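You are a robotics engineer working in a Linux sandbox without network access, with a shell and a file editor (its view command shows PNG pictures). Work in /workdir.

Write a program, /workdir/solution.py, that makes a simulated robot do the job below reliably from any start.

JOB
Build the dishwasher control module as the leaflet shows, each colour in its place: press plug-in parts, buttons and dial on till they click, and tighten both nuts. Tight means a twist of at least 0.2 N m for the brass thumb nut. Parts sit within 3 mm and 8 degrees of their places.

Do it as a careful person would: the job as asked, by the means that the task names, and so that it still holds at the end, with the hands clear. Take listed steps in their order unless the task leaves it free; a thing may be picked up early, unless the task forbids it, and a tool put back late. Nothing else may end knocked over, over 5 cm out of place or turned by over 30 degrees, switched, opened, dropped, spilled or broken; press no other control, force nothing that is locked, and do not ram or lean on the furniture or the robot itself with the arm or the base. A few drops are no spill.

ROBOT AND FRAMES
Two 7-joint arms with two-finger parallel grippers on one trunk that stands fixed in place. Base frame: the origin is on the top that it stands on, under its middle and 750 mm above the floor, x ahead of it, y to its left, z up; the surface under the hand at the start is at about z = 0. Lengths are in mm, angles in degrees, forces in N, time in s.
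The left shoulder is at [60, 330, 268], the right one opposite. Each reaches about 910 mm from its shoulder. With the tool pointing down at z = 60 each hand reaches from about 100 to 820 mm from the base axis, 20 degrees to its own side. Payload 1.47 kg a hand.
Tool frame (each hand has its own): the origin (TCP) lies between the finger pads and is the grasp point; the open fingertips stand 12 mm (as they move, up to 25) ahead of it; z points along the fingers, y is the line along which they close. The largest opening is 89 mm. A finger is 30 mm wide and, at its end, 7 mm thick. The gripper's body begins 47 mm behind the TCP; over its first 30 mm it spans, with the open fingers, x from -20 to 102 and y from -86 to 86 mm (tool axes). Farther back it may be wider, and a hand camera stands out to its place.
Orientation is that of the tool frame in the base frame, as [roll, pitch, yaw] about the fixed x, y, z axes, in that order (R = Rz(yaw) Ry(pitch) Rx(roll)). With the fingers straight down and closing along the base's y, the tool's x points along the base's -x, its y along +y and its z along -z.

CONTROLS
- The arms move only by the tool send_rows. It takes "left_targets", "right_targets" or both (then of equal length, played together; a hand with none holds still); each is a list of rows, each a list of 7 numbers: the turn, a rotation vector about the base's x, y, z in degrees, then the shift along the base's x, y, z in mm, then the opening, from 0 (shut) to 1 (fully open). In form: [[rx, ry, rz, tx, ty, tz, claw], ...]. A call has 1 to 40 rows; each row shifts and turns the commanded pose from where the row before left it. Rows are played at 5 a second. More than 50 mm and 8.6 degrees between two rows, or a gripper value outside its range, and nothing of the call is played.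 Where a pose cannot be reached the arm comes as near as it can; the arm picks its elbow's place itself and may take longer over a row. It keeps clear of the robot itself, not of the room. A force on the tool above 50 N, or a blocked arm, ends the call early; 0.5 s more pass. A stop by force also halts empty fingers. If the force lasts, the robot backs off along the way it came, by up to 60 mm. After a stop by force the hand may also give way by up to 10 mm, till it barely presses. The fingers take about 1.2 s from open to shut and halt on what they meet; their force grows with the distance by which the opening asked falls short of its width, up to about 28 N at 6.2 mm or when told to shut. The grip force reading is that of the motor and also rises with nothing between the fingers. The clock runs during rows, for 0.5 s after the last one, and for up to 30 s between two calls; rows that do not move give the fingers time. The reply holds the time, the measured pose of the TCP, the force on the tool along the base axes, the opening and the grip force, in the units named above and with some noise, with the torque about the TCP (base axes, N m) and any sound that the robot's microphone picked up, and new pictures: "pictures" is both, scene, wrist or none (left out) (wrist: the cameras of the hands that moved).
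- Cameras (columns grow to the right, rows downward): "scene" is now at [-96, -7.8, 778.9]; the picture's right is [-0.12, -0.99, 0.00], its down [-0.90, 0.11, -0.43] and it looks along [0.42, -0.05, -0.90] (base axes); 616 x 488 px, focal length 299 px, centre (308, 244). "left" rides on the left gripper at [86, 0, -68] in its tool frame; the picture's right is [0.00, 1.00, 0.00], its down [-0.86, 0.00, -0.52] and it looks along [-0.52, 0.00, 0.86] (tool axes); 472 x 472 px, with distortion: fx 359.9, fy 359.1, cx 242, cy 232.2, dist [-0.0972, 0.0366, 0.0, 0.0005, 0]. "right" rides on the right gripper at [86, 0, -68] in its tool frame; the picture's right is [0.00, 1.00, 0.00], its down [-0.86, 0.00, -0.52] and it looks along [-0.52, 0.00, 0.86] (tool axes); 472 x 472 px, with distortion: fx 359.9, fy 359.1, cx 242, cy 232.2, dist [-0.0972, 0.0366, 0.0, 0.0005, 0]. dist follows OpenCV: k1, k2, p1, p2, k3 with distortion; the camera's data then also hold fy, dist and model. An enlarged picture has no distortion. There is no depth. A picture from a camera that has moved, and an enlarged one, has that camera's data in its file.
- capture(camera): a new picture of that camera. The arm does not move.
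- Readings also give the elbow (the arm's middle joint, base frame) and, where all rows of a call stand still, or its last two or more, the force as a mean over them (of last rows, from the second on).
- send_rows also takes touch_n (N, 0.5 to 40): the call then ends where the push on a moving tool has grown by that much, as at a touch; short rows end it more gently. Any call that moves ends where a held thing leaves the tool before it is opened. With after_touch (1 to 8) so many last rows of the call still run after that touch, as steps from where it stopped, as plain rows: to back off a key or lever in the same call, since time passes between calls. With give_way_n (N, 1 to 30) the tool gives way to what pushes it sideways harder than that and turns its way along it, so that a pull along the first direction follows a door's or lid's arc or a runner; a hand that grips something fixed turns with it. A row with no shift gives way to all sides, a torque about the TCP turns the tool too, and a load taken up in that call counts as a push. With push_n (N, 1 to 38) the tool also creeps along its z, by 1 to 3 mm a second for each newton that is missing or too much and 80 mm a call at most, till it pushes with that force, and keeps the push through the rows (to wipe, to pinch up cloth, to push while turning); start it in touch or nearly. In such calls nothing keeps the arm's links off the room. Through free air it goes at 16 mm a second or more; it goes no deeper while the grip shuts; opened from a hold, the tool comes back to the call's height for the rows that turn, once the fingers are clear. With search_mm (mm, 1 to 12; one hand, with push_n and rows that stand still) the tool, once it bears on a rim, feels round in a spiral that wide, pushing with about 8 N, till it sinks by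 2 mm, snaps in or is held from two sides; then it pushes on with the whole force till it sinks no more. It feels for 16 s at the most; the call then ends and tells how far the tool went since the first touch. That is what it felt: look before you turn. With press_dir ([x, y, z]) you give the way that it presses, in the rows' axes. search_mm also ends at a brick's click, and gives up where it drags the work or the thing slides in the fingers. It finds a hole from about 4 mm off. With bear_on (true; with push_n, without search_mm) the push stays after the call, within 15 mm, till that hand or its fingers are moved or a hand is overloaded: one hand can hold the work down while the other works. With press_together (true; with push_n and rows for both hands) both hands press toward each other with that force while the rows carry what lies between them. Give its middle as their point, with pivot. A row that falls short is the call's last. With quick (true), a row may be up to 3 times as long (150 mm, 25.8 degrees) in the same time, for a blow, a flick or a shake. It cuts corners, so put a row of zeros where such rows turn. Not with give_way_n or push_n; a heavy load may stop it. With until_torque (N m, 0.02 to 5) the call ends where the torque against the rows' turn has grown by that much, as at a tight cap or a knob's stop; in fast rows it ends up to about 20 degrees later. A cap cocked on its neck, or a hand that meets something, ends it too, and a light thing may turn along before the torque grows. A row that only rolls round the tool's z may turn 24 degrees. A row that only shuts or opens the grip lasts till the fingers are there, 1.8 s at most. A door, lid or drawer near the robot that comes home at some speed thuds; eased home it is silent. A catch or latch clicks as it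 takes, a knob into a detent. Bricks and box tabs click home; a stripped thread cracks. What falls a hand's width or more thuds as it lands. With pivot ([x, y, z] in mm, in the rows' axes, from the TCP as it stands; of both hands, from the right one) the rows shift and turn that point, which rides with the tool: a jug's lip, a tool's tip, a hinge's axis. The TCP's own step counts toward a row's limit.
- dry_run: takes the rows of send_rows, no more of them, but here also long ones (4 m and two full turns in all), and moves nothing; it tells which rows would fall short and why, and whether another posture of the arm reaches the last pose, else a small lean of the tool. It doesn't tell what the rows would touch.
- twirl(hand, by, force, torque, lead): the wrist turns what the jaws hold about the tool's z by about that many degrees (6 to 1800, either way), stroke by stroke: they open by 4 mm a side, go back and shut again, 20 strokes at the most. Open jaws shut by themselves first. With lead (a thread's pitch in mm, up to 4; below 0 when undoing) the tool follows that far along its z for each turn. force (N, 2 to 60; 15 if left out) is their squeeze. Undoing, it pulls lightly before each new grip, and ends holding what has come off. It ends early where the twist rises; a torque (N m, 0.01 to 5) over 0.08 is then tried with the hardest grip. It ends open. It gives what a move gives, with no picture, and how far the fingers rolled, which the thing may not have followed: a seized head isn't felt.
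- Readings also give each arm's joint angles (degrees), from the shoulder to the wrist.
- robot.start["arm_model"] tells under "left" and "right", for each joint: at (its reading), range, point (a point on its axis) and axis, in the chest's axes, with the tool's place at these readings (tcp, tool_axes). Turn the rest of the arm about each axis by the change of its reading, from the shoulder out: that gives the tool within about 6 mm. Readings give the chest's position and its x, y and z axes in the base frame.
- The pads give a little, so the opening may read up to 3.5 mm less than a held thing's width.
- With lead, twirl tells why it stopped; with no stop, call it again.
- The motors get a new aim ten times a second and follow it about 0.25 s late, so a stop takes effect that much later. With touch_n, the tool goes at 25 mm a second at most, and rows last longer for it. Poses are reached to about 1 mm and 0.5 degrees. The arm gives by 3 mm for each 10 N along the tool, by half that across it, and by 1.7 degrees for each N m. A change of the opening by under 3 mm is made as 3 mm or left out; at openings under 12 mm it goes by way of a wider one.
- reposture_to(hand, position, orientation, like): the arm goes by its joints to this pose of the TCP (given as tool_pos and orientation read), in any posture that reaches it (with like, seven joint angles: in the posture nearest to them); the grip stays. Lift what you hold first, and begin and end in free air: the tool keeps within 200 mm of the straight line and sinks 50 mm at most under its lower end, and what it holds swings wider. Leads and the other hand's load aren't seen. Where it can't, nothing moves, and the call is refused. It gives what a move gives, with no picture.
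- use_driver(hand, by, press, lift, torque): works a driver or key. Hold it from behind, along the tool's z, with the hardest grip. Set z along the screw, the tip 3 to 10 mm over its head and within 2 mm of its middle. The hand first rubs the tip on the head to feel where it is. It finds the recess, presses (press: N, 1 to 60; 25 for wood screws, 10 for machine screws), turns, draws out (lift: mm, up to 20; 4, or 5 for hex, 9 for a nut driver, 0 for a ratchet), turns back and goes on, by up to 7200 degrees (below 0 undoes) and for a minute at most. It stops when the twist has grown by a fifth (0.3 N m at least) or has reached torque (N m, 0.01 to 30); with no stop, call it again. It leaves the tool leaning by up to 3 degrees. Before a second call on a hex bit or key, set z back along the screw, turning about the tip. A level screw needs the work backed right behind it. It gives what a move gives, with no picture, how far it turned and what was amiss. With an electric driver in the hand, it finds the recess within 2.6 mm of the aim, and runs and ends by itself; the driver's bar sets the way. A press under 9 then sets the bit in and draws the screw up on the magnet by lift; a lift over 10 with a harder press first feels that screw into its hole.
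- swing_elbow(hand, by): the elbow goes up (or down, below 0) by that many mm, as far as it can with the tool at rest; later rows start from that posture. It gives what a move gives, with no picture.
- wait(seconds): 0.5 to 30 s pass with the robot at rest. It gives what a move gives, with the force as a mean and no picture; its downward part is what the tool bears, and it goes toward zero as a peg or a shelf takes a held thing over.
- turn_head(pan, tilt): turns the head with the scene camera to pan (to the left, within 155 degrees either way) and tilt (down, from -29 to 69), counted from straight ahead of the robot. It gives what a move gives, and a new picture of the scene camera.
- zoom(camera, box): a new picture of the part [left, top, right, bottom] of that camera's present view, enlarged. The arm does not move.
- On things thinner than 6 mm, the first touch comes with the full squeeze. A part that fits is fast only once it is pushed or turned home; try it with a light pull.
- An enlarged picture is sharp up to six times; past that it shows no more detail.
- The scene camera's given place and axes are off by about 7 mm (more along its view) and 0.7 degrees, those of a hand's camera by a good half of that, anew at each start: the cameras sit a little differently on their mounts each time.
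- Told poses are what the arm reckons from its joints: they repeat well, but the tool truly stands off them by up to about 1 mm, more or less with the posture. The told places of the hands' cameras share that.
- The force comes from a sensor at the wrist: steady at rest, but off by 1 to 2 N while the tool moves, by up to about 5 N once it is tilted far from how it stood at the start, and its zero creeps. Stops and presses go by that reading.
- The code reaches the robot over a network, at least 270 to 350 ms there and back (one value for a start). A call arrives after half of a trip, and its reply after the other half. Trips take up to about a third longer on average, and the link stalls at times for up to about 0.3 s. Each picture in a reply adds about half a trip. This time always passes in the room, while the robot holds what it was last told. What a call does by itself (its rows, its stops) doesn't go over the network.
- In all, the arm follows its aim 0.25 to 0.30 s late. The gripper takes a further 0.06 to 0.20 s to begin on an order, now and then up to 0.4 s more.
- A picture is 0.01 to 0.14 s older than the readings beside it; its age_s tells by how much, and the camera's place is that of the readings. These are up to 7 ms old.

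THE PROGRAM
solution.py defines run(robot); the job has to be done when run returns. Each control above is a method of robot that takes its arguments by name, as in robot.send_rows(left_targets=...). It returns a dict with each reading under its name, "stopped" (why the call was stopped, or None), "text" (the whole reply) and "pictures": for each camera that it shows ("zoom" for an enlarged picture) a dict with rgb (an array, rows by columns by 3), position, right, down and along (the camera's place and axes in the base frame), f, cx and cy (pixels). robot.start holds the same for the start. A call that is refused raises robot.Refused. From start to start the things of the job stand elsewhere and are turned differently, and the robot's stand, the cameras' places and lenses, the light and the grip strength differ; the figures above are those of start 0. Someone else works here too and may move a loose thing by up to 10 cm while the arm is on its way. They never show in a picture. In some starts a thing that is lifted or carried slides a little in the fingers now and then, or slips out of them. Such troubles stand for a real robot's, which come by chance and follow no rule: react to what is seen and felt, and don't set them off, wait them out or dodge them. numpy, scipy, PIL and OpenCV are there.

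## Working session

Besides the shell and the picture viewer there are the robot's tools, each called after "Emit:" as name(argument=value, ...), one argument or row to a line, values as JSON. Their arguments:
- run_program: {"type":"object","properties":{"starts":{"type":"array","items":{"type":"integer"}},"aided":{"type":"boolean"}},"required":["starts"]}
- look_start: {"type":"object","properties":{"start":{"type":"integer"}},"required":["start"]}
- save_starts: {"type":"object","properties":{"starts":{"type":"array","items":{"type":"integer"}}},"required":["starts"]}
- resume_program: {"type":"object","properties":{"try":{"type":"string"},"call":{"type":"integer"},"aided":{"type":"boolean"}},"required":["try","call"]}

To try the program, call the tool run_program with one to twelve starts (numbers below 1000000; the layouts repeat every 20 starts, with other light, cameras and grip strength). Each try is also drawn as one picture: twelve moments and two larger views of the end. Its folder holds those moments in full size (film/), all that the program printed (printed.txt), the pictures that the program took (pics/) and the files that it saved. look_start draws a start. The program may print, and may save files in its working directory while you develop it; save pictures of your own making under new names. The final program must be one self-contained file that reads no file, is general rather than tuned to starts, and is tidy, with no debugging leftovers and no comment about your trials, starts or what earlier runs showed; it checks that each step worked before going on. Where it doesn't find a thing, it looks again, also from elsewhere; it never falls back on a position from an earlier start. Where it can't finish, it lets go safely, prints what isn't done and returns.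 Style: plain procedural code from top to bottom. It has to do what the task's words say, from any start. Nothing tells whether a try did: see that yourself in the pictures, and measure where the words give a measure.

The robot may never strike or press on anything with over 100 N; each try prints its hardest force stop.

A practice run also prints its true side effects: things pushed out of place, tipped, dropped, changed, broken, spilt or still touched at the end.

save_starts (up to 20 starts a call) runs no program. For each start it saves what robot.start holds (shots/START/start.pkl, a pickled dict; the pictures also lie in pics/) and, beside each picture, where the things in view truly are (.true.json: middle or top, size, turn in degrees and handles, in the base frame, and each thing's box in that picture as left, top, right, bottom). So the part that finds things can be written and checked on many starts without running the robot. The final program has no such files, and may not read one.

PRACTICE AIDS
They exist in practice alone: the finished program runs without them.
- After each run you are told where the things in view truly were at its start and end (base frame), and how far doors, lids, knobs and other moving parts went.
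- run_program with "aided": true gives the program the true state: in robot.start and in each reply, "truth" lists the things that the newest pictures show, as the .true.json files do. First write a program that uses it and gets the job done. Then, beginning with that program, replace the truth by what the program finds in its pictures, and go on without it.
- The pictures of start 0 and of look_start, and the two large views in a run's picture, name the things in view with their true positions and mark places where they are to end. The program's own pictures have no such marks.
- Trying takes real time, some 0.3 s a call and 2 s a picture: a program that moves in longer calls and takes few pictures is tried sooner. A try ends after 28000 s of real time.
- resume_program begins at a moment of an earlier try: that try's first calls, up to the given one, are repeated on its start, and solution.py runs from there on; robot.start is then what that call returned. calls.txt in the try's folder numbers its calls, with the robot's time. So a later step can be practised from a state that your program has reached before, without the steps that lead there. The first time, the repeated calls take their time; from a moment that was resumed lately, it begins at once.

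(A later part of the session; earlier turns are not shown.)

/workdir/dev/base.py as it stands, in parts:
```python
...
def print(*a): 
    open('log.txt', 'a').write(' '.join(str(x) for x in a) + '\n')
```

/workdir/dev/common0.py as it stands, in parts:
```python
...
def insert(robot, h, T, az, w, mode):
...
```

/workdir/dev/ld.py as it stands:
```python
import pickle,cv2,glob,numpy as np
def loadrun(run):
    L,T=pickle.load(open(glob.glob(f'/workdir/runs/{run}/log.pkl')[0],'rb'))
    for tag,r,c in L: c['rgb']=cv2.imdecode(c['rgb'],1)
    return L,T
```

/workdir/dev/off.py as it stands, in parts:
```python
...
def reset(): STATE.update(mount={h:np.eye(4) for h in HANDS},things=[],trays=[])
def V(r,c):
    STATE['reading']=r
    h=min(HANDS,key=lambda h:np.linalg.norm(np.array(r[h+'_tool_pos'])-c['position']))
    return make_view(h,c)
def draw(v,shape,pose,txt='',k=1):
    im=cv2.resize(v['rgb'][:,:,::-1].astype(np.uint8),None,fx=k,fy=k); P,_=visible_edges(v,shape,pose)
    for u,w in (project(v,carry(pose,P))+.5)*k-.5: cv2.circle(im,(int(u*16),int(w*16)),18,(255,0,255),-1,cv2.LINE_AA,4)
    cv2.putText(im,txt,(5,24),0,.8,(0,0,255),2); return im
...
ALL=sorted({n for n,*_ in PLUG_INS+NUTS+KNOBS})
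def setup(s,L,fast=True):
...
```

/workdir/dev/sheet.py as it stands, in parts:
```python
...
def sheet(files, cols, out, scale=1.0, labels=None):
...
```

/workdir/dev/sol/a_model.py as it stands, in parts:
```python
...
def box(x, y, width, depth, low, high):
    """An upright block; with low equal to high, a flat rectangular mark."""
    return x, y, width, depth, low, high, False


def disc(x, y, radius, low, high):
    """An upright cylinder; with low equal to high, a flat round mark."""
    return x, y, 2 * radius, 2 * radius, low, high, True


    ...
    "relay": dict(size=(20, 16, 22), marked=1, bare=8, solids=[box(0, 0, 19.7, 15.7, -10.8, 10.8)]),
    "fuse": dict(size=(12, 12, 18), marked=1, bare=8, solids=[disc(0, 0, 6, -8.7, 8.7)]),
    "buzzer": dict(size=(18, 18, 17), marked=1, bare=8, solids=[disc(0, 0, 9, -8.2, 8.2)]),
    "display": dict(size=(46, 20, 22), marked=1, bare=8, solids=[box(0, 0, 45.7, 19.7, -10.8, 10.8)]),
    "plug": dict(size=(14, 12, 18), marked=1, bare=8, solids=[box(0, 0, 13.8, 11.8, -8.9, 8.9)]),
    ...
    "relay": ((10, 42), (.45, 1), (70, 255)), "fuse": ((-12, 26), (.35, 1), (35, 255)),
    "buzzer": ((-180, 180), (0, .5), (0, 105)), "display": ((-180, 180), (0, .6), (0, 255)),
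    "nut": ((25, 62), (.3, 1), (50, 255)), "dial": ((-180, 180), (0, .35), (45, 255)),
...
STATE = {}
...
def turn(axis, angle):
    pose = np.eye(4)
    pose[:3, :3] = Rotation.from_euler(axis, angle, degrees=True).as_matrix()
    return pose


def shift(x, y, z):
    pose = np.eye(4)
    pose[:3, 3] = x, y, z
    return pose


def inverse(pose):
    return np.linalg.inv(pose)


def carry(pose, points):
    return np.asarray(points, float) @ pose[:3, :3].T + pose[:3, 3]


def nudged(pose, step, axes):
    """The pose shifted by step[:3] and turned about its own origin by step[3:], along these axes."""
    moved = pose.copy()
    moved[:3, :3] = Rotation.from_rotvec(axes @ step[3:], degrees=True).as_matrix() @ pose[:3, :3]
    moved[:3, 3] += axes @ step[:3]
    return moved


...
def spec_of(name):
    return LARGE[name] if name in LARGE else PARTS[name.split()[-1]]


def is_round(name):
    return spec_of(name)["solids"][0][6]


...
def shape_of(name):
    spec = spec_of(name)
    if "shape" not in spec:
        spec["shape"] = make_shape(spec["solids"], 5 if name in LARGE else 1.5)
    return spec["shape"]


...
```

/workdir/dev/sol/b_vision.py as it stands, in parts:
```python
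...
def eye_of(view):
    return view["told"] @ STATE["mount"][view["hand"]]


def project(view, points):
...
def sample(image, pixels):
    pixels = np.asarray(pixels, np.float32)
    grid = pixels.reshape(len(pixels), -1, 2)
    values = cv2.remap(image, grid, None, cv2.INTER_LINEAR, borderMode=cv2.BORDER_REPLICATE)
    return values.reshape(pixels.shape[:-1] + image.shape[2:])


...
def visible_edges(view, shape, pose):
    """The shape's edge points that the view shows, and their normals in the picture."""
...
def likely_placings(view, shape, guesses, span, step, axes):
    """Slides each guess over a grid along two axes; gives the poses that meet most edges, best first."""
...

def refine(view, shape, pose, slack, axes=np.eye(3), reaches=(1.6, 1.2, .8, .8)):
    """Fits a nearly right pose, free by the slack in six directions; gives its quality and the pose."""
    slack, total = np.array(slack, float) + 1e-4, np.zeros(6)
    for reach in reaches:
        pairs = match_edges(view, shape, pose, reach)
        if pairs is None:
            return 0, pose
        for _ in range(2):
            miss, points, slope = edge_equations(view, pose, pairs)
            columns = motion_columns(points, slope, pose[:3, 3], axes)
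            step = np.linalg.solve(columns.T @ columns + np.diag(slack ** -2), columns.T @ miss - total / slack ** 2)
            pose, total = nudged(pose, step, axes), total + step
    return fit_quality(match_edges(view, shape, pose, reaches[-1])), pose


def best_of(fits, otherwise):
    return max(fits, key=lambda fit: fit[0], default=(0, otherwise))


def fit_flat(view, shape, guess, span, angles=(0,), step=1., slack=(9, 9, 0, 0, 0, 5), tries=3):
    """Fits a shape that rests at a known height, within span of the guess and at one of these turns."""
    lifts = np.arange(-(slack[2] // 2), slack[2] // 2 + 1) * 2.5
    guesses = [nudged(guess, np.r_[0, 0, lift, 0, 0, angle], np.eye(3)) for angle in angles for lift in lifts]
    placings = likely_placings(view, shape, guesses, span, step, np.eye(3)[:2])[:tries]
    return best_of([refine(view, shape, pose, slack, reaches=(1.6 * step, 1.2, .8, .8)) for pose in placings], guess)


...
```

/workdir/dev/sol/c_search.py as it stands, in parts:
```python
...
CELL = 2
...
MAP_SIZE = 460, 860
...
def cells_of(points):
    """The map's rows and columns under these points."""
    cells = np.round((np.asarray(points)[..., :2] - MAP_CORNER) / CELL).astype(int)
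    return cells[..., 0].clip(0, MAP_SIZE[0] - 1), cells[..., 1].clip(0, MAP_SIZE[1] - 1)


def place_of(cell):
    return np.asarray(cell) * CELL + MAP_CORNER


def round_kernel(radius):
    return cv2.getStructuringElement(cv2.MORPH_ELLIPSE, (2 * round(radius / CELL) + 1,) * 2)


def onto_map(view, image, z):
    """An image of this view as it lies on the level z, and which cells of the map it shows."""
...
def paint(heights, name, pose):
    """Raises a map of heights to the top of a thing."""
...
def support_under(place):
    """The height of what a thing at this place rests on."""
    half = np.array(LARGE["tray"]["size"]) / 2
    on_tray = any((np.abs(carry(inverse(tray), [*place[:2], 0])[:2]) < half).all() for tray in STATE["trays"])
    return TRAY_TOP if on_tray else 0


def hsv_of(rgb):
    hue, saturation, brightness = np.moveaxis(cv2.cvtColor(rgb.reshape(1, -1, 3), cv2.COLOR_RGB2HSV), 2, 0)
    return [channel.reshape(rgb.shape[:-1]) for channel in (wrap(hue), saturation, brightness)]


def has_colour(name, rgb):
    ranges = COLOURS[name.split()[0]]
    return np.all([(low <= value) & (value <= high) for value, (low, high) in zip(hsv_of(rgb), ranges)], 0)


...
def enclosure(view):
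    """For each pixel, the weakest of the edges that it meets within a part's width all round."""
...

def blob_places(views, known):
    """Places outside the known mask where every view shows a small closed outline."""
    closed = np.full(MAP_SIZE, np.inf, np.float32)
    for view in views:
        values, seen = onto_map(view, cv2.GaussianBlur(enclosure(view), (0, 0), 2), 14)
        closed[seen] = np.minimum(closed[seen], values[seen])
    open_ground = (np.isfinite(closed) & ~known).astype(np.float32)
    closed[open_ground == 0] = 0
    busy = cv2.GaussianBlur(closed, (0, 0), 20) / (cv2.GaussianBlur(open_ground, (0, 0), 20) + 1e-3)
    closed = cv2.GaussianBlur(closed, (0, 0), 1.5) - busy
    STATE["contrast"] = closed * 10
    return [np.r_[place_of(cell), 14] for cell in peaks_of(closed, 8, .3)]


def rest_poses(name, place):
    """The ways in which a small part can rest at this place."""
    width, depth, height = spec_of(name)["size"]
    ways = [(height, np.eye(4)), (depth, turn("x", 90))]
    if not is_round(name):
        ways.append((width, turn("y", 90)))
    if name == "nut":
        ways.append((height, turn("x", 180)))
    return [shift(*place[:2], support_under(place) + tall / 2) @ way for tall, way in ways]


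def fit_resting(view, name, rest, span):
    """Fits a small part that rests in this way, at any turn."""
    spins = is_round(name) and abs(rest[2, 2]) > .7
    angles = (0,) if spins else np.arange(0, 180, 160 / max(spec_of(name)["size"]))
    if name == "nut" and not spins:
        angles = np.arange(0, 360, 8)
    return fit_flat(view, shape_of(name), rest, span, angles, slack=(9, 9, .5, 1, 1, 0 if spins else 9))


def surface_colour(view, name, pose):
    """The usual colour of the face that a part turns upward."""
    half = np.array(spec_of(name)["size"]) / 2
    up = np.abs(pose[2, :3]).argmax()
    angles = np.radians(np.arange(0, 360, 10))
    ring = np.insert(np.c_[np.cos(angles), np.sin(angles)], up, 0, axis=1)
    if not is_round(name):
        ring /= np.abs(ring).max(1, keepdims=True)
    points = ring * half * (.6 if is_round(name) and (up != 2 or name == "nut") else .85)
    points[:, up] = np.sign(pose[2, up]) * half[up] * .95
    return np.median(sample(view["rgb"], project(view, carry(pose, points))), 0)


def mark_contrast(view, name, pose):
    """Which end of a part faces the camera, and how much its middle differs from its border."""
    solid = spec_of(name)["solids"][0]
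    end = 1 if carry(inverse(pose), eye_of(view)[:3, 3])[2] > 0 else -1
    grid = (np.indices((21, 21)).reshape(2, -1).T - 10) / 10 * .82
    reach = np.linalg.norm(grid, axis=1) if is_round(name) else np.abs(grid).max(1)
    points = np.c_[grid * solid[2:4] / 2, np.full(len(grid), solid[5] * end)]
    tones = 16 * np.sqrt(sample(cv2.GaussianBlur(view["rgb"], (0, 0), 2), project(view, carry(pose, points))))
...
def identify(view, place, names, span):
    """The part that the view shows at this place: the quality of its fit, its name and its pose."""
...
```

View /workdir/dev/s1.png

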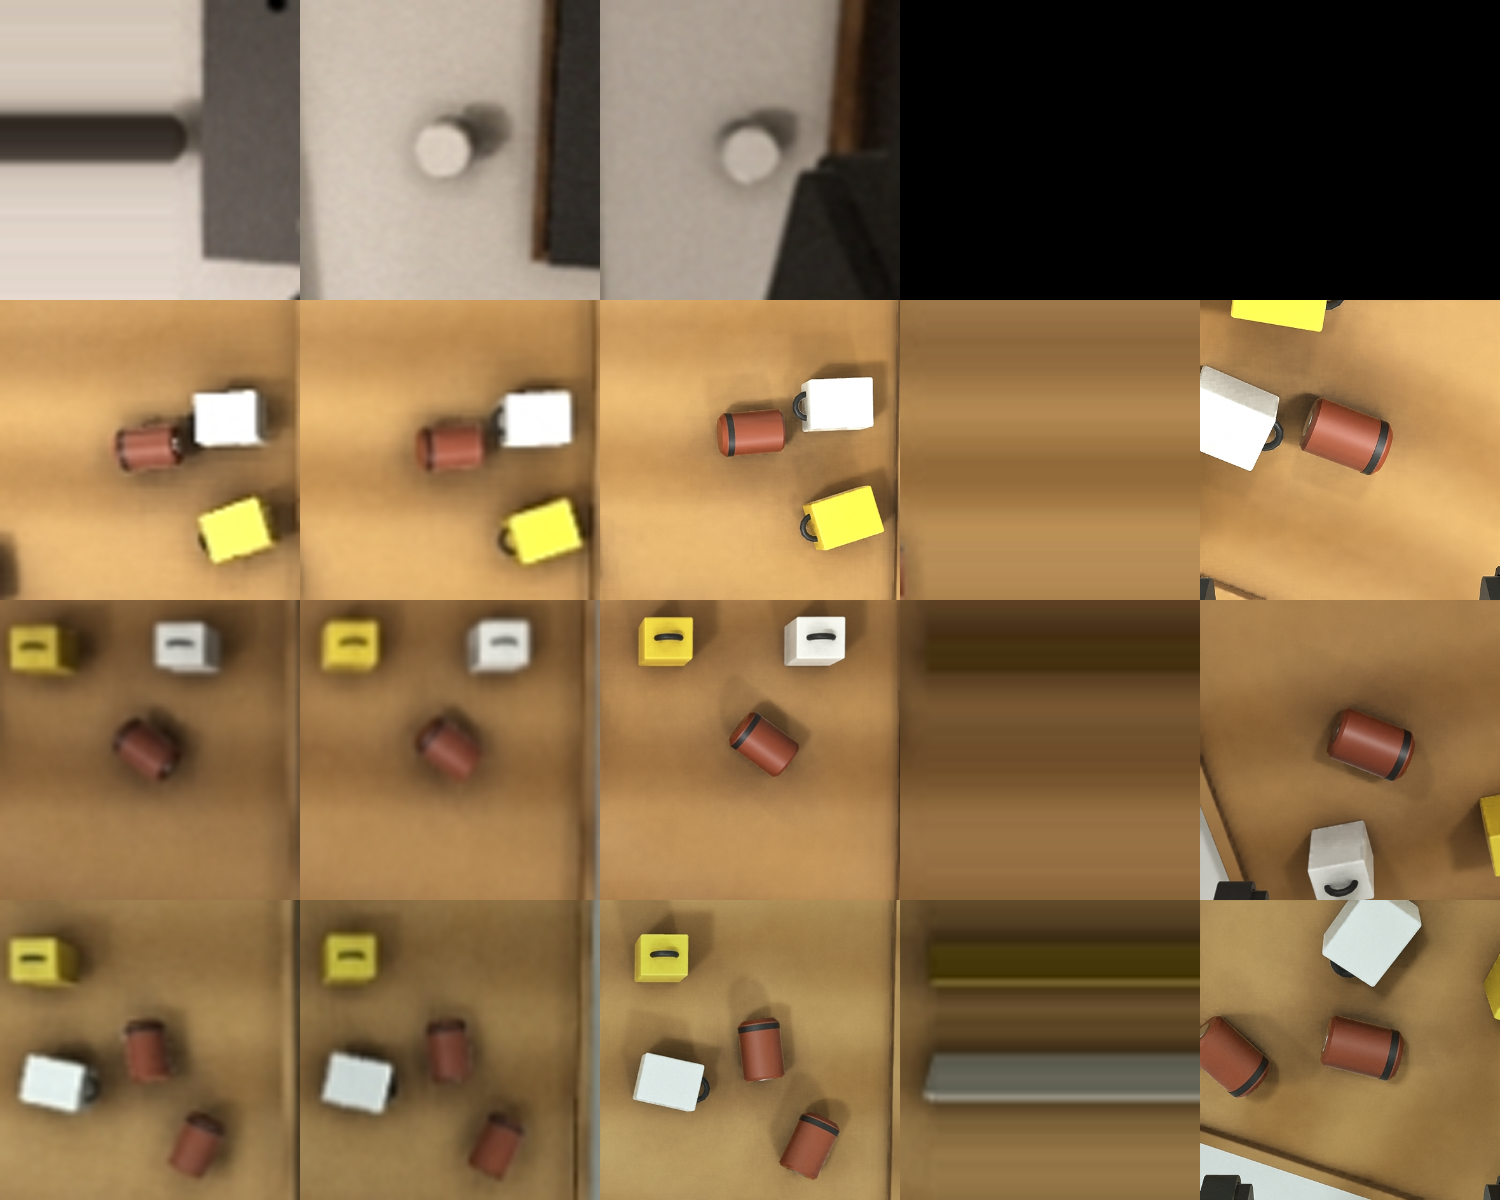

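```bash
cd /workdir && python3 - <<'E'
s=open('dev/sol/c_search.py').read()
a=s.index('def blob_places'); b=s.index('def rest_poses')
s=s[:a]+'''def blob_scores(views):
    """A map of how clearly every view shows a small closed outline at each place."""
    closed = np.full(MAP_SIZE, np.inf, np.float32)
    for view in views:
        values, seen = onto_map(view, cv2.GaussianBlur(enclosure(view), (0, 0), 2), 14)
        closed[seen] = np.minimum(closed[seen], values[seen])
    closed[np.isinf(closed)] = 0
    return cv2.GaussianBlur(closed, (0, 0), 1.5)


def clutter_map(views, known):
    """Where the views don't show bare bench: other things of any height, and what lies beyond."""
    bare, shown = np.zeros((2, *MAP_SIZE), bool)
    for view in views:
        slope = np.sqrt((view["slope_u"] ** 2 + view["slope_v"] ** 2).sum(2))
        values, seen = onto_map(view, slope / (1.5 + view["faint"]), 0)
        edges = cv2.dilate((values > 1).astype(np.uint8), round_kernel(5)) > 0
        _, patches = cv2.connectedComponents((seen & (known | ~edges)).astype(np.uint8), connectivity=4)
        bare |= np.isin(patches, patches[known & seen]) & (patches > 0)
        shown |= seen
    near_robot = place_of(np.indices(MAP_SIZE).transpose(1, 2, 0))[..., 0] < 300
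    _, patches, sizes, _ = cv2.connectedComponentsWithStats((~bare & (shown | ~near_robot)).astype(np.uint8))
    large = sizes[:, 2:4].max(1) * CELL > 80
    return large[patches] & (patches > 0)


'''+s[b:]
open('dev/sol/c_search.py','w').write(s)
E
cat > dev/t8.py <<'E'
exec(open('/workdir/dev/off.py').read())
ims=[]
for s in range(10):
    reset(); L,T=loadrun(f'012_start{s}'); D=setup(s,L)
    vs=[V(r,c) for tag,r,c in L if tag=='survey']
    H=np.zeros(MAP_SIZE,np.float32)
    for n in ('housing','board','fascia'): paint(H,n,D[n])
    big=cv2.dilate(H,round_kernel(4))>0
    for t in D['trays']: paint(H,'tray',t)
    known=cv2.dilate(H,round_kernel(16))>0
    CL=clutter_map(vs,known)
    parts=[t for t in T if 'centre' in t and max(t.get('size',[99]))<50 and 'carrot' not in t['name'] and 'celery' not in t['name']]
    im=np.zeros((*MAP_SIZE,3),np.uint8); im[CL]=(90,0,0)
    for h in HANDS:
        C=blob_scores([v for v in vs if v['hand']==h]); C[big]=0
        im[...,1]=np.maximum(im[...,1],(C*60).clip(0,255))
        C[CL]=0; tr=[]
        for t in parts:
            if (t['centre'][1]>0)==(h=='left'): tr.append((round(float(C[cells_of(t['centre'])]),1),t['name'][:9]))
        for t in parts: cv2.circle(C,tuple(int(x) for x in cells_of(t['centre'])[::-1]),int(max(t['size'])/4+4),0,-1)
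        n=[]
        for th in (2.8,2.2,1.8,1.5,1.2):
            k=0
            while C.max()>th: cv2.circle(C,tuple(int(x) for x in np.unravel_index(C.argmax(),C.shape)[::-1]),6,0,-1); k+=1
            n.append(k)
        print(s,h,sorted(tr)[:2],n)
    for t in T:
        if 'centre' in t and any(k in t['name'] for k in ('bottle','leaflet','sponge','saucer')): cv2.circle(im,tuple(int(x) for x in cells_of(t['centre'])[::-1]),5,(0,0,255),-1)
    if s in (0,3,4,7,8,9): ims.append(im[::-1,::-1][60:].copy())
sheet(ims,2,'/workdir/dev/s1.png',.9)
E
python3 dev/t8.py
```

```text
0 left [(0.0, 'plug-in r'), (0.0, 'timer dis')] [1, 0, 4, 41, 87]
0 right [(0.0, 'white but'), (4.5, 'brass thu')] [3, 4, 25, 68, 135]
1 left [(3.2, 'round boa'), (3.3, 'round boa')] [0, 0, 20, 57, 108]
1 right [(3.4, 'red butto'), (3.5, 'cycle dia')] [0, 2, 18, 38, 103]
2 left [(2.5, 'round boa'), (3.1, 'round boa')] [0, 5, 9, 45, 124]
2 right [(2.9, 'white but'), (3.0, 'brass thu')] [1, 7, 26, 70, 159]
3 left [(0.0, 'blue codi'), (2.8, 'round boa')] [1, 1, 14, 39, 71]
3 right [(3.7, 'brass thu'), (3.9, 'green but')] [1, 4, 14, 26, 73]
4 left [(3.0, 'round boa'), (3.5, 'round boa')] [3, 15, 49, 63, 148]
4 right [(0.0, 'lemon pee'), (3.3, 'white but')] [0, 2, 23, 65, 100]
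5 left [(2.5, 'round boa'), (2.8, 'round boa')] [0, 1, 11, 61, 106]
5 right [(2.9, 'brass thu'), (3.1, 'red butto')] [0, 4, 14, 33, 76]
6 left [(2.1, 'round boa'), (2.6, 'round boa')] [0, 0, 8, 39, 105]
6 right [(3.1, 'brass thu'), (3.2, 'cycle dia')] [0, 2, 15, 39, 88]
7 left [(2.3, 'round boa'), (2.4, 'round boa')] [0, 1, 13, 61, 114]
7 right [(2.8, 'white but'), (3.2, 'red butto')] [1, 1, 16, 56, 90]
8 left [(2.9, 'round boa'), (2.9, 'round boa')] [0, 0, 13, 58, 135]
8 right [(2.7, 'white but'), (3.3, 'cycle dia')] [0, 3, 19, 109, 92]
9 left [(3.2, 'round boa'), (3.2, 'round boa')] [0, 12, 52, 73, 192]
9 right [(3.0, 'red butto'), (3.1, 'cycle dia')] [0, 2, 13, 38, 98]
```

View /workdir/dev/s1.png

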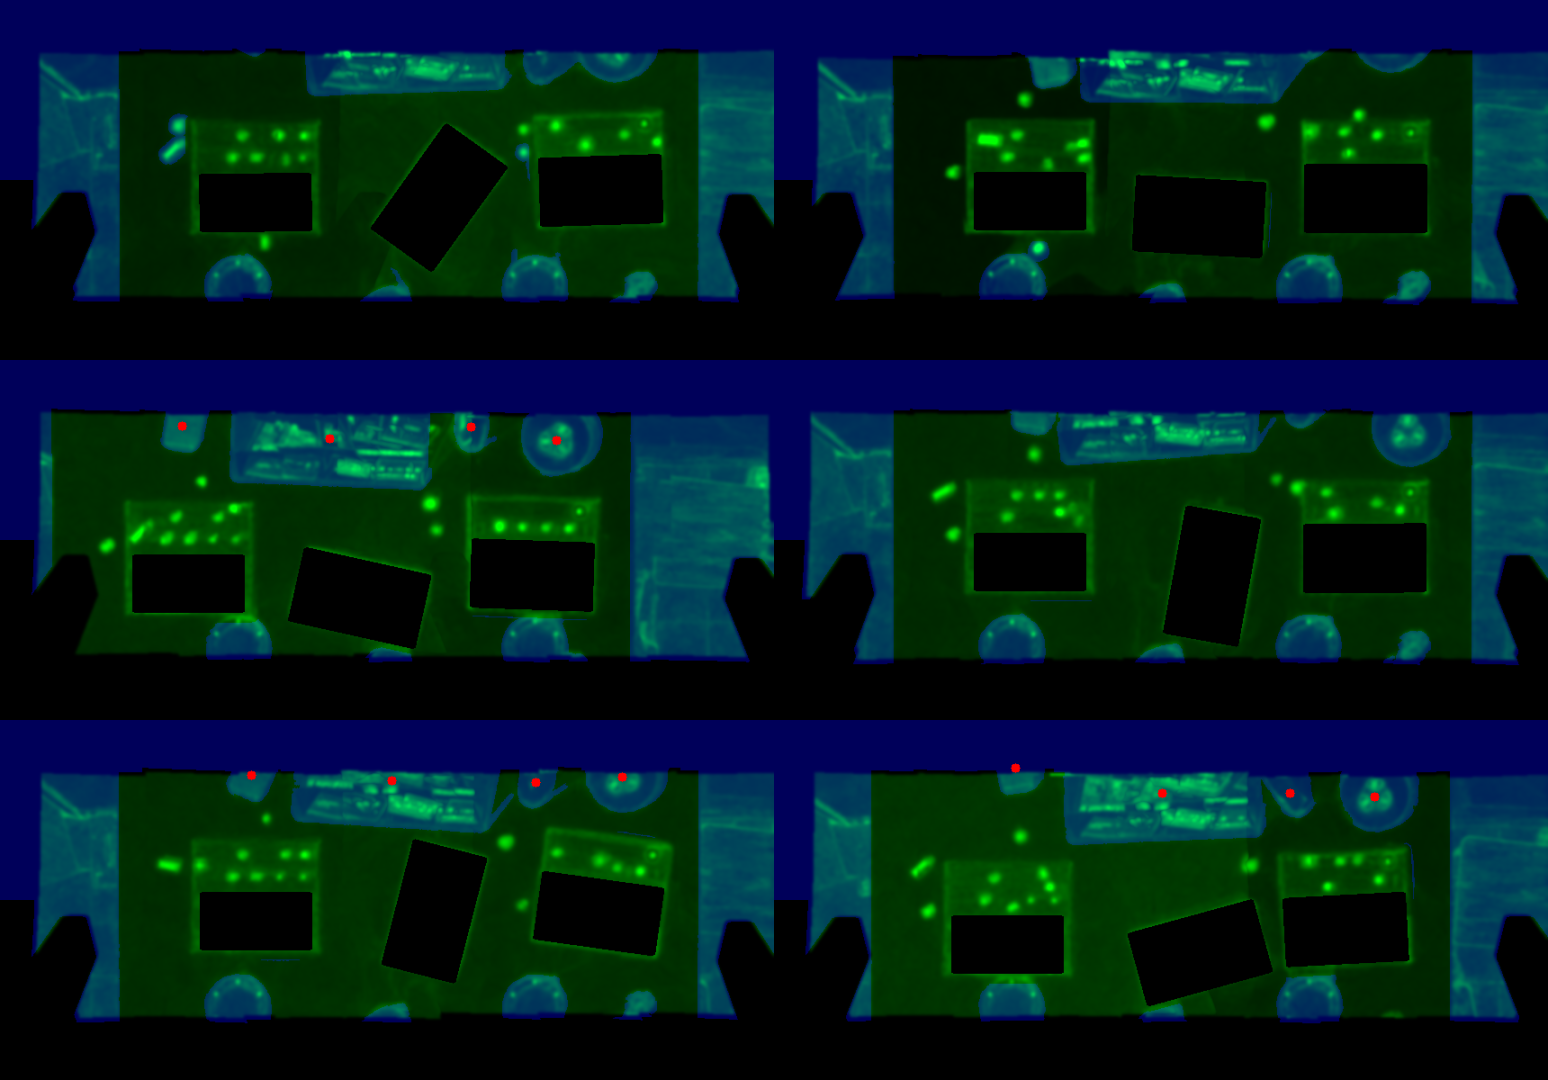

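```bash
cd /workdir && cat > dev/t10.py <<'E'
exec(open('/workdir/dev/off.py').read())
import collections
def nm(n):
    for k in ('relay','fuse','buzzer','display','nut','dial'):
        if k in n: return k
    if 'plug' in n: return n.split()[0]+' plug'
    if 'cap' in n: return n.split()[0]+' cap'
rng=np.random.default_rng(0); ims=[]; Q=collections.defaultdict(list); MK=collections.defaultdict(list); CO=collections.defaultdict(list); t0=time.time(); n=0
for s in range(int(sys.argv[1]),int(sys.argv[2])):
    reset(); L,T=loadrun(f'012_start{s}'); D=setup(s,L)
    for tag,r,c in L:
        if tag[0] not in ('far','near') or not nm(tag[1]['name']): continue
        t=tag[1]; name=nm(t['name']); v=V(r,c); n+=1
        q,got,p=identify(v,np.array(t['centre'])+np.r_[rng.uniform(-4,4,2),0],ALL,7)
        F=sorted(STATE['found'],key=lambda e:-e[0]); second=F[1][0] if len(F)>1 else 0
        ok=got==name and np.abs(p[:3,3]-t['centre']).max()<2.5 and (abs(p[2,2])>.7)==(t['tilt']<45 or t['tilt']>135)
        if ok:
            k=name.split()[-1]; Q[k,tag[0]].append((q,q-second)); e,m=mark_contrast(v,k,p); MK[k,tag[0],'up' if abs(p[2,2])>.7 else 'lying'].append(int(m)); CO[name].append([float(x[0]) for x in hsv_of(surface_colour(v,k,p)[None])])
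        if not ok or q<.4:
            print(s,tag[0],name,t['centre'],t['tilt'],'->',got,round(q,2),None if p is None else p[:3,3].round(1))
            ims.append(draw(v,shape_of(got),p,f'{s} {name} {q:.2f}') if got else c['rgb'][:,:,::-1].copy())
print((time.time()-t0)/n)
for k in sorted(Q): print(k,np.percentile(np.array(Q[k])[:,0],[0,50]),'gap',np.percentile(np.array(Q[k])[:,1],[0,50]))
for k in sorted(MK): print(k,sorted(MK[k]) if k[2]=='lying' else (min(MK[k]),max(MK[k])))
for k in sorted(CO): print(k,np.min(CO[k],0),np.max(CO[k],0))
if ims: sheet(ims[:24],6,'/workdir/dev/s1.png',.6)
E
python3 dev/t10.py 0 10
```

```text
0 far display [364.0, 474.0, 11.0] 0 -> buzzer 0.85 [364.3 474.3   9. ]
1 far display [365.0, 397.0, 19.0] 0 -> buzzer 0.85 [366.4 393.8  16.8]
2 far fuse [365.0, 173.0, 14.0] 90 -> fuse 0.64 [367.8 171.4  14. ]
2 far display [321.0, 477.0, 11.0] 0 -> buzzer 0.84 [320.1 476.7   8.9]
2 near display [321.0, 477.0, 11.0] 0 -> dial 0.77 [321.7 474.9  14.3]
3 far display [386.0, 381.0, 19.0] 0 -> buzzer 0.82 [388.  385.5  16.8]
7 far nut [416.0, -305.0, 10.0] 21 -> nut 0.47 [ 416.  -302.4    7.5]
7 far display [403.0, 484.0, 11.0] 0 -> buzzer 0.82 [405.  484.    8.9]
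7 near display [403.0, 484.0, 11.0] 0 -> fuse 0.78 [406.6 479.    5.9]
7 near nut [416.0, -305.0, 10.0] 21 -> dial 0.5 [ 416.4 -298.5    9.2]
8 far display [374.0, 483.0, 11.0] 0 -> buzzer 0.78 [375.9 483.1   8.9]
8 near display [374.0, 483.0, 11.0] 0 -> fuse 0.74 [375.5 489.6   5.9]
9 far display [370.0, 532.0, 11.0] 0 -> buzzer 0.8 [370.3 532.6   8.9]
9 near display [370.0, 532.0, 11.0] 0 -> display 0.61 [366.2 529.2  23. ]
0.637429318199419
('buzzer', 'far') [0.78 0.8 ] gap [0.38 0.4 ]
('buzzer', 'near') [0.82 0.83] gap [0.31 0.39]
('cap', 'far') [0.55 0.85] gap [0.15 0.41]
('cap', 'near') [0.73 0.87] gap [0.32 0.41]
('dial', 'far') [0.56 0.65] gap [0.19 0.24]
('dial', 'near') [0.67 0.73] gap [0.29 0.31]
('display', 'far') [0.84 0.87] gap [0.   0.09]
('display', 'near') [0.79 0.9 ] gap [0.1  0.15]
('fuse', 'far') [0.62 0.69] gap [0.13 0.29]
('fuse', 'near') [0.6  0.75] gap [0.22 0.3 ]
('nut', 'far') [0.59 0.66] gap [0.13 0.23]
('nut', 'near') [0.69 0.75] gap [0.21 0.28]
('plug', 'far') [0.7  0.83] gap [0.07 0.16]
('plug', 'near') [0.83 0.9 ] gap [0.07 0.18]
('relay', 'far') [0.72 0.8 ] gap [0.01 0.08]
('relay', 'near') [0.8  0.86] gap [0.08 0.15]
('buzzer', 'far', 'up') (72, 87)
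('buzzer', 'near', 'up') (73, 105)
('cap', 'far', 'up') (1, 4)
('cap', 'near', 'up') (1, 7)
('dial', 'far', 'up') (6, 11)
('dial', 'near', 'up') (7, 18)
('display', 'far', 'up') (67, 70)
('display', 'near', 'up') (53, 108)
('fuse', 'far', 'lying') [7, 9, 13, 17, 22, 23, 32, 47]
('fuse', 'far', 'up') (93, 136)
('fuse', 'near', 'lying') [9, 20, 21, 30, 36, 42, 44, 44, 59]
('fuse', 'near', 'up') (84, 140)
('nut', 'far', 'up') (37, 223)
('nut', 'near', 'up') (16, 124)
('plug', 'far', 'lying') [3, 6, 7, 8, 8, 12, 12, 15, 19, 20, 24, 24, 37, 51, 117, 139]
('plug', 'far', 'up') (109, 201)
('plug', 'near', 'lying') [4, 4, 6, 6, 11, 12, 54, 77, 86, 99, 104, 136, 143]
('plug', 'near', 'up') (115, 208)
('relay', 'far', 'lying') [3, 6, 6, 8, 9, 9, 10, 12, 20, 24, 30, 31, 34, 36, 40, 59, 78]
('relay', 'far', 'up') (96, 122)
('relay', 'near', 'lying') [4, 5, 6, 7, 7, 7, 8, 8, 9, 11, 12, 13, 83, 83, 90, 96, 102]
('relay', 'near', 'up') (98, 129)
blue cap [-144.85    0.64  125.5 ] [-140.21    0.76  202.02]
blue plug [-147.19    0.57  143.55] [-140.76    0.76  210.14]
buzzer [-172.77    0.02   35.67] [121.03   0.19  89.83]
dial [ 36.13   0.07 106.88] [ 66.62   0.26 143.  ]
display [-164.93    0.02   99.94] [ 75.77   0.16 161.64]
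fuse [12.12  0.51 91.35] [ 17.     0.68 209.92]
green cap [125.18   0.56 113.28] [136.35   0.65 169.66]
nut [ 35.21   0.74 106.12] [ 41.95   0.82 157.21]
red cap [  2.04   0.72 137.44] [  4.4    0.8  174.94]
relay [ 23.02   0.59 170.19] [ 37.22   0.82 255.  ]
white cap [ 33.59   0.01 162.17] [146.74   0.18 230.86]
white plug [-164.32    0.    191.16] [166.77   0.11 255.  ]
yellow plug [ 45.92   0.63 191.53] [ 60.     0.75 255.  ]
```

View /workdir/dev/s1.png

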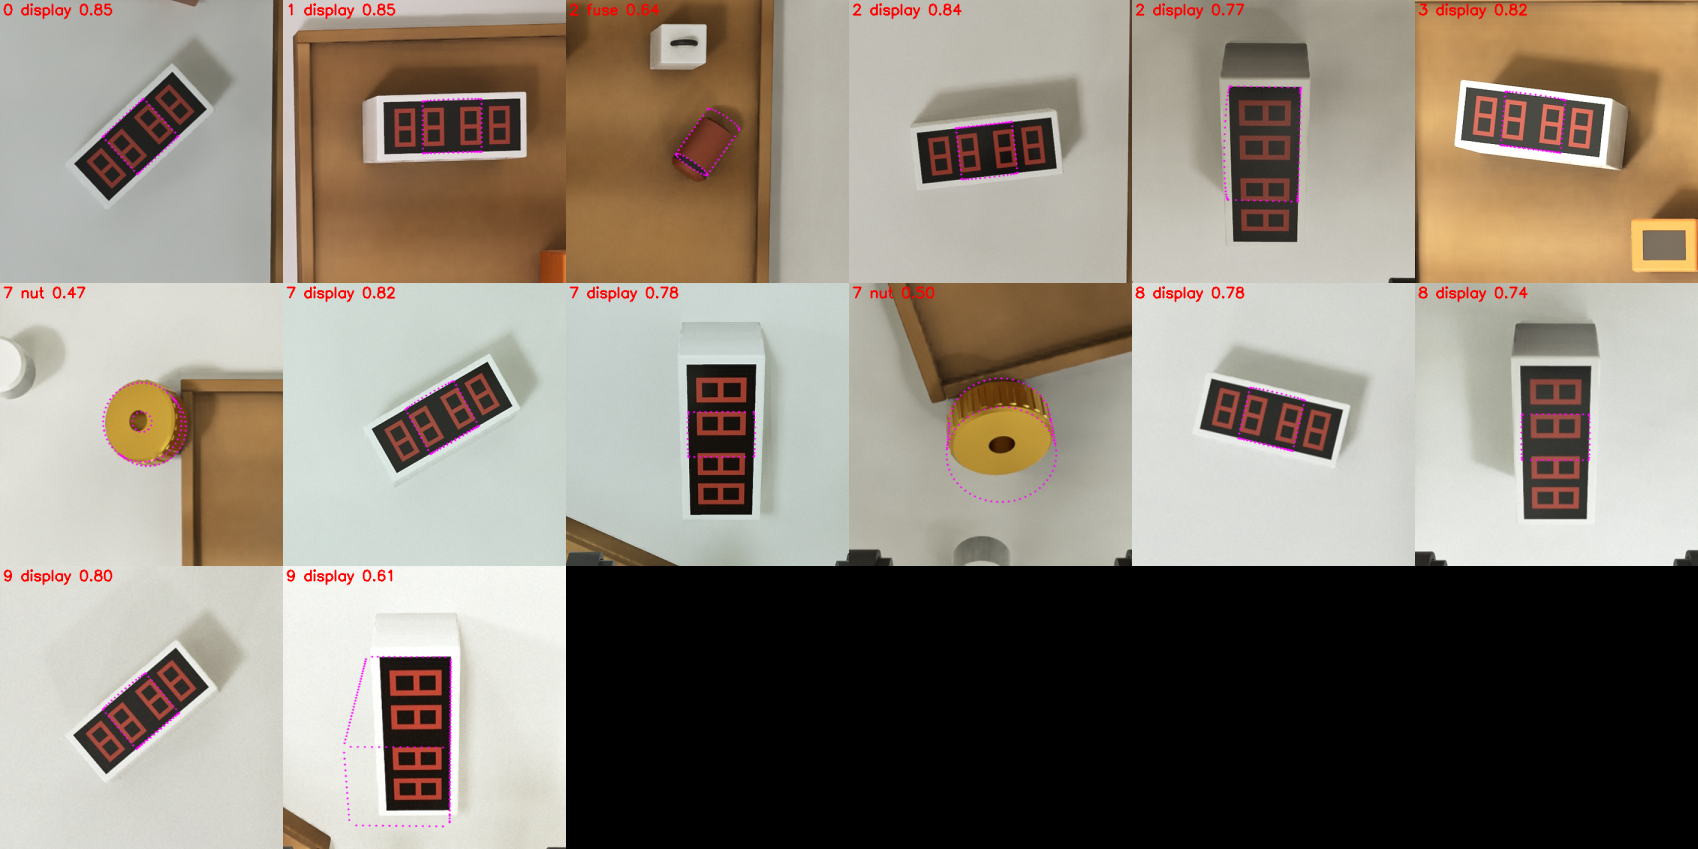

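```bash
cd /workdir && python3 - <<'E'
s=open('dev/sol/a_model.py').read()
s=s.replace('''"fuse": dict(size=(12, 12, 18), marked=1, bare=8, solids=[disc(0, 0, 6, -8.7, 8.7)]),''','''"fuse": dict(size=(12, 12, 18), marked=0, bare=8,
                 solids=[disc(0, 0, 6, -8.2, 8.2), disc(0, 0, 6.05, -6.3, -4.7), disc(0, 0, 2.2, 9, 9)]),''')
s=s.replace('''"display": dict(size=(46, 20, 22), marked=1, bare=8, solids=[box(0, 0, 45.7, 19.7, -10.8, 10.8)]),''','''"display": dict(size=(46, 20, 22), marked=0, bare=8,
                    solids=[box(0, 0, 45.7, 19.7, -10.8, 10.8), box(0, 0, 42, 16, 11, 11)]),''')
open('dev/sol/a_model.py','w').write(s)
s=open('dev/sol/b_vision.py').read()
s=s.replace('''def refine(''','''def evidence(view, shape, pose, quality):
    """How strongly a fit speaks for a shape: long outlines count for more."""
    return (quality - .35) * np.sqrt(len(visible_edges(view, shape, pose)[0]))


def refine(''')
open('dev/sol/b_vision.py','w').write(s)
s=open('dev/sol/c_search.py').read()
a=s.index('def rest_poses')
s=s[:a]+'''def rest_poses(name, place):
    """The ways in which a small part can rest at this place."""
    width, depth, height = spec_of(name)["size"]
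    ways = [(height, np.eye(4)), (depth, turn("x", 90))]
    if not is_round(name):
        ways.append((width, turn("y", 90)))
    if not spec_of(name)["marked"]:
        ways.append((height, turn("x", 180)))
    return [shift(*place[:2], support_under(place) + tall / 2) @ way for tall, way in ways]


def fit_resting(view, name, rest, span):
    """Fits a small part that rests in this way, at any turn."""
    spec, on_end = spec_of(name), abs(rest[2, 2]) > .7
    spins = on_end and is_round(name)
    angles = (0,) if spins else np.arange(0, 180 if on_end or spec["marked"] else 360, 160 / max(spec["size"]))
    return fit_flat(view, shape_of(name), rest, span, angles, slack=(9, 9, .5, 1, 1, 0 if spins else 9))


def fit_leaning(view, name, pose):
    """Fits a small part that is propped up on something, near this pose."""
    guesses = [nudged(pose, np.r_[0, 0, lean / 8, lean * np.cos(way), lean * np.sin(way), 0], np.eye(3))
               for lean in (12, 24) for way in np.arange(0, 6.2, np.pi / 4)]
    placings = likely_placings(view, shape_of(name), guesses, 6, 1, np.eye(3)[:2])[:4]
    return best_of([refine(view, shape_of(name), start, (9, 9, 2, 9, 9, 9)) for start in placings], pose)


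def upper_colours(view, name, pose):
    """Colours from round the face that a part turns upward."""
    half = np.array(spec_of(name)["size"]) / 2
    up = np.abs(pose[2, :3]).argmax()
    angles = np.radians(np.arange(0, 360, 10))
    ring = np.insert(np.c_[np.cos(angles), np.sin(angles)], up, 0, axis=1)
    if is_round(name):
        points = ring * half * (.7 if up == 2 else .4)
    else:
        points = ring / np.abs(ring).max(1, keepdims=True) * (half - 1.1)
    points[:, up] = np.sign(pose[2, up]) * (half[up] - .3)
    return sample(view["rgb"], project(view, carry(pose, points)))


def right_way_round(view, name, pose):
    """The pose with its ends changed over if the mark, or its absence, on the nearer end says so."""
    spec = spec_of(name)
    if not spec["marked"]:
        return pose
    end = 1 if carry(inverse(pose), eye_of(view)[:3, 3])[2] > 0 else -1
    grid = (np.indices((21, 21)).reshape(2, -1).T - 10) / 10 * .82
    reach = np.linalg.norm(grid, axis=1) if is_round(name) else np.abs(grid).max(1)
    points = np.c_[grid * spec["size"][:2] / 2, np.full(len(grid), spec["size"][2] / 2 * end)]
    tones = 16 * np.sqrt(sample(cv2.GaussianBlur(view["rgb"], (0, 0), 2), project(view, carry(pose, points))))
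    unlike = np.linalg.norm(tones - np.median(tones[(reach > .7) & (reach < .85)], 0), axis=1)
    STATE["mark"] = np.percentile(unlike[reach < .65], 93)
    has_mark = np.percentile(unlike[reach < .65], 93) > 34
    return pose if has_mark == (end == spec["marked"]) else pose @ turn("x", 180)


def identify(view, place, names, span):
    """The part of one of these names that the view shows within span of the place, or None."""
    around = np.c_[(np.indices((17, 17)).reshape(2, -1).T - 8) * 1.5 + place[:2], np.full(289, 15)]
    colours = sample(view["rgb"], project(view, around))
    names = [name for name in names if has_colour(name, colours).sum() > 12]
    found = []
    for kind in {name.split()[-1] for name in names}:
        for rest in rest_poses(kind, place):
            quality, pose = fit_resting(view, kind, rest, span)
            colours = upper_colours(view, kind, pose)
            found += [dict(name=name, pose=pose, quality=quality, merit=evidence(view, shape_of(kind), pose, quality))
                      for name in names if name.endswith(kind) and has_colour(name, colours).mean() > .7]
    STATE["found"] = found
    found.sort(key=lambda thing: -thing["merit"])
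    for thing in found[:2] if found and found[0]["quality"] < .62 else []:
        quality, pose = fit_leaning(view, thing["name"], thing["pose"])
        if quality > found[0]["quality"] + .1:
            found[0] = dict(thing, pose=pose, quality=quality)
    if not found or found[0]["quality"] < .5:
        return None
    return dict(found[0], pose=right_way_round(view, found[0]["name"], found[0]["pose"]))
'''
open('dev/sol/c_search.py','w').write(s)
s=open('dev/sol/a_model.py').read()
s=s.replace('"display": ((-180, 180), (0, .6), (0, 255)),','"display": ((-180, 180), (0, .3), (95, 255)),')
open('dev/sol/a_model.py','w').write(s)
E
cat > dev/t11.py <<'E'
exec(open('/workdir/dev/t10.py').read().split('rng=')[0])
ims=[]
for s,ks in ((2,('fuse','display','dial','nut')),(7,('fuse','nut','buzzer','white cap')),):
    reset(); L,T=loadrun(f'012_start{s}'); D=setup(s,L)
    for tag,r,c in L:
        if tag[0]=='near' and nm(tag[1]['name']) in ks:
            t=tag[1]; v=V(r,c); f=identify(v,np.array(t['centre']),[nm(t['name'])],7)
            if not f: print('none',t['name']); continue
            u=(project(v,f['pose'][:3,3])+.5)*2
            im=draw(v,shape_of(f['name']),f['pose'],'',2); n=720 if f['name']=='display' else 480
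            ims.append(cv2.resize(cv2.getRectSubPix(im,(n,n),tuple(u)),(480,480))); print(f['name'],round(f['quality'],2))
sheet(ims[:12],4,'/workdir/dev/s1.png')
E
python3 dev/t11.py
```

```text
fuse 0.67
fuse 0.57
display 0.82
nut 0.74
dial 0.67
nut 0.7
fuse 0.63
fuse 0.6
buzzer 0.85
nut 0.76
nut 0.79
white cap 0.73
```

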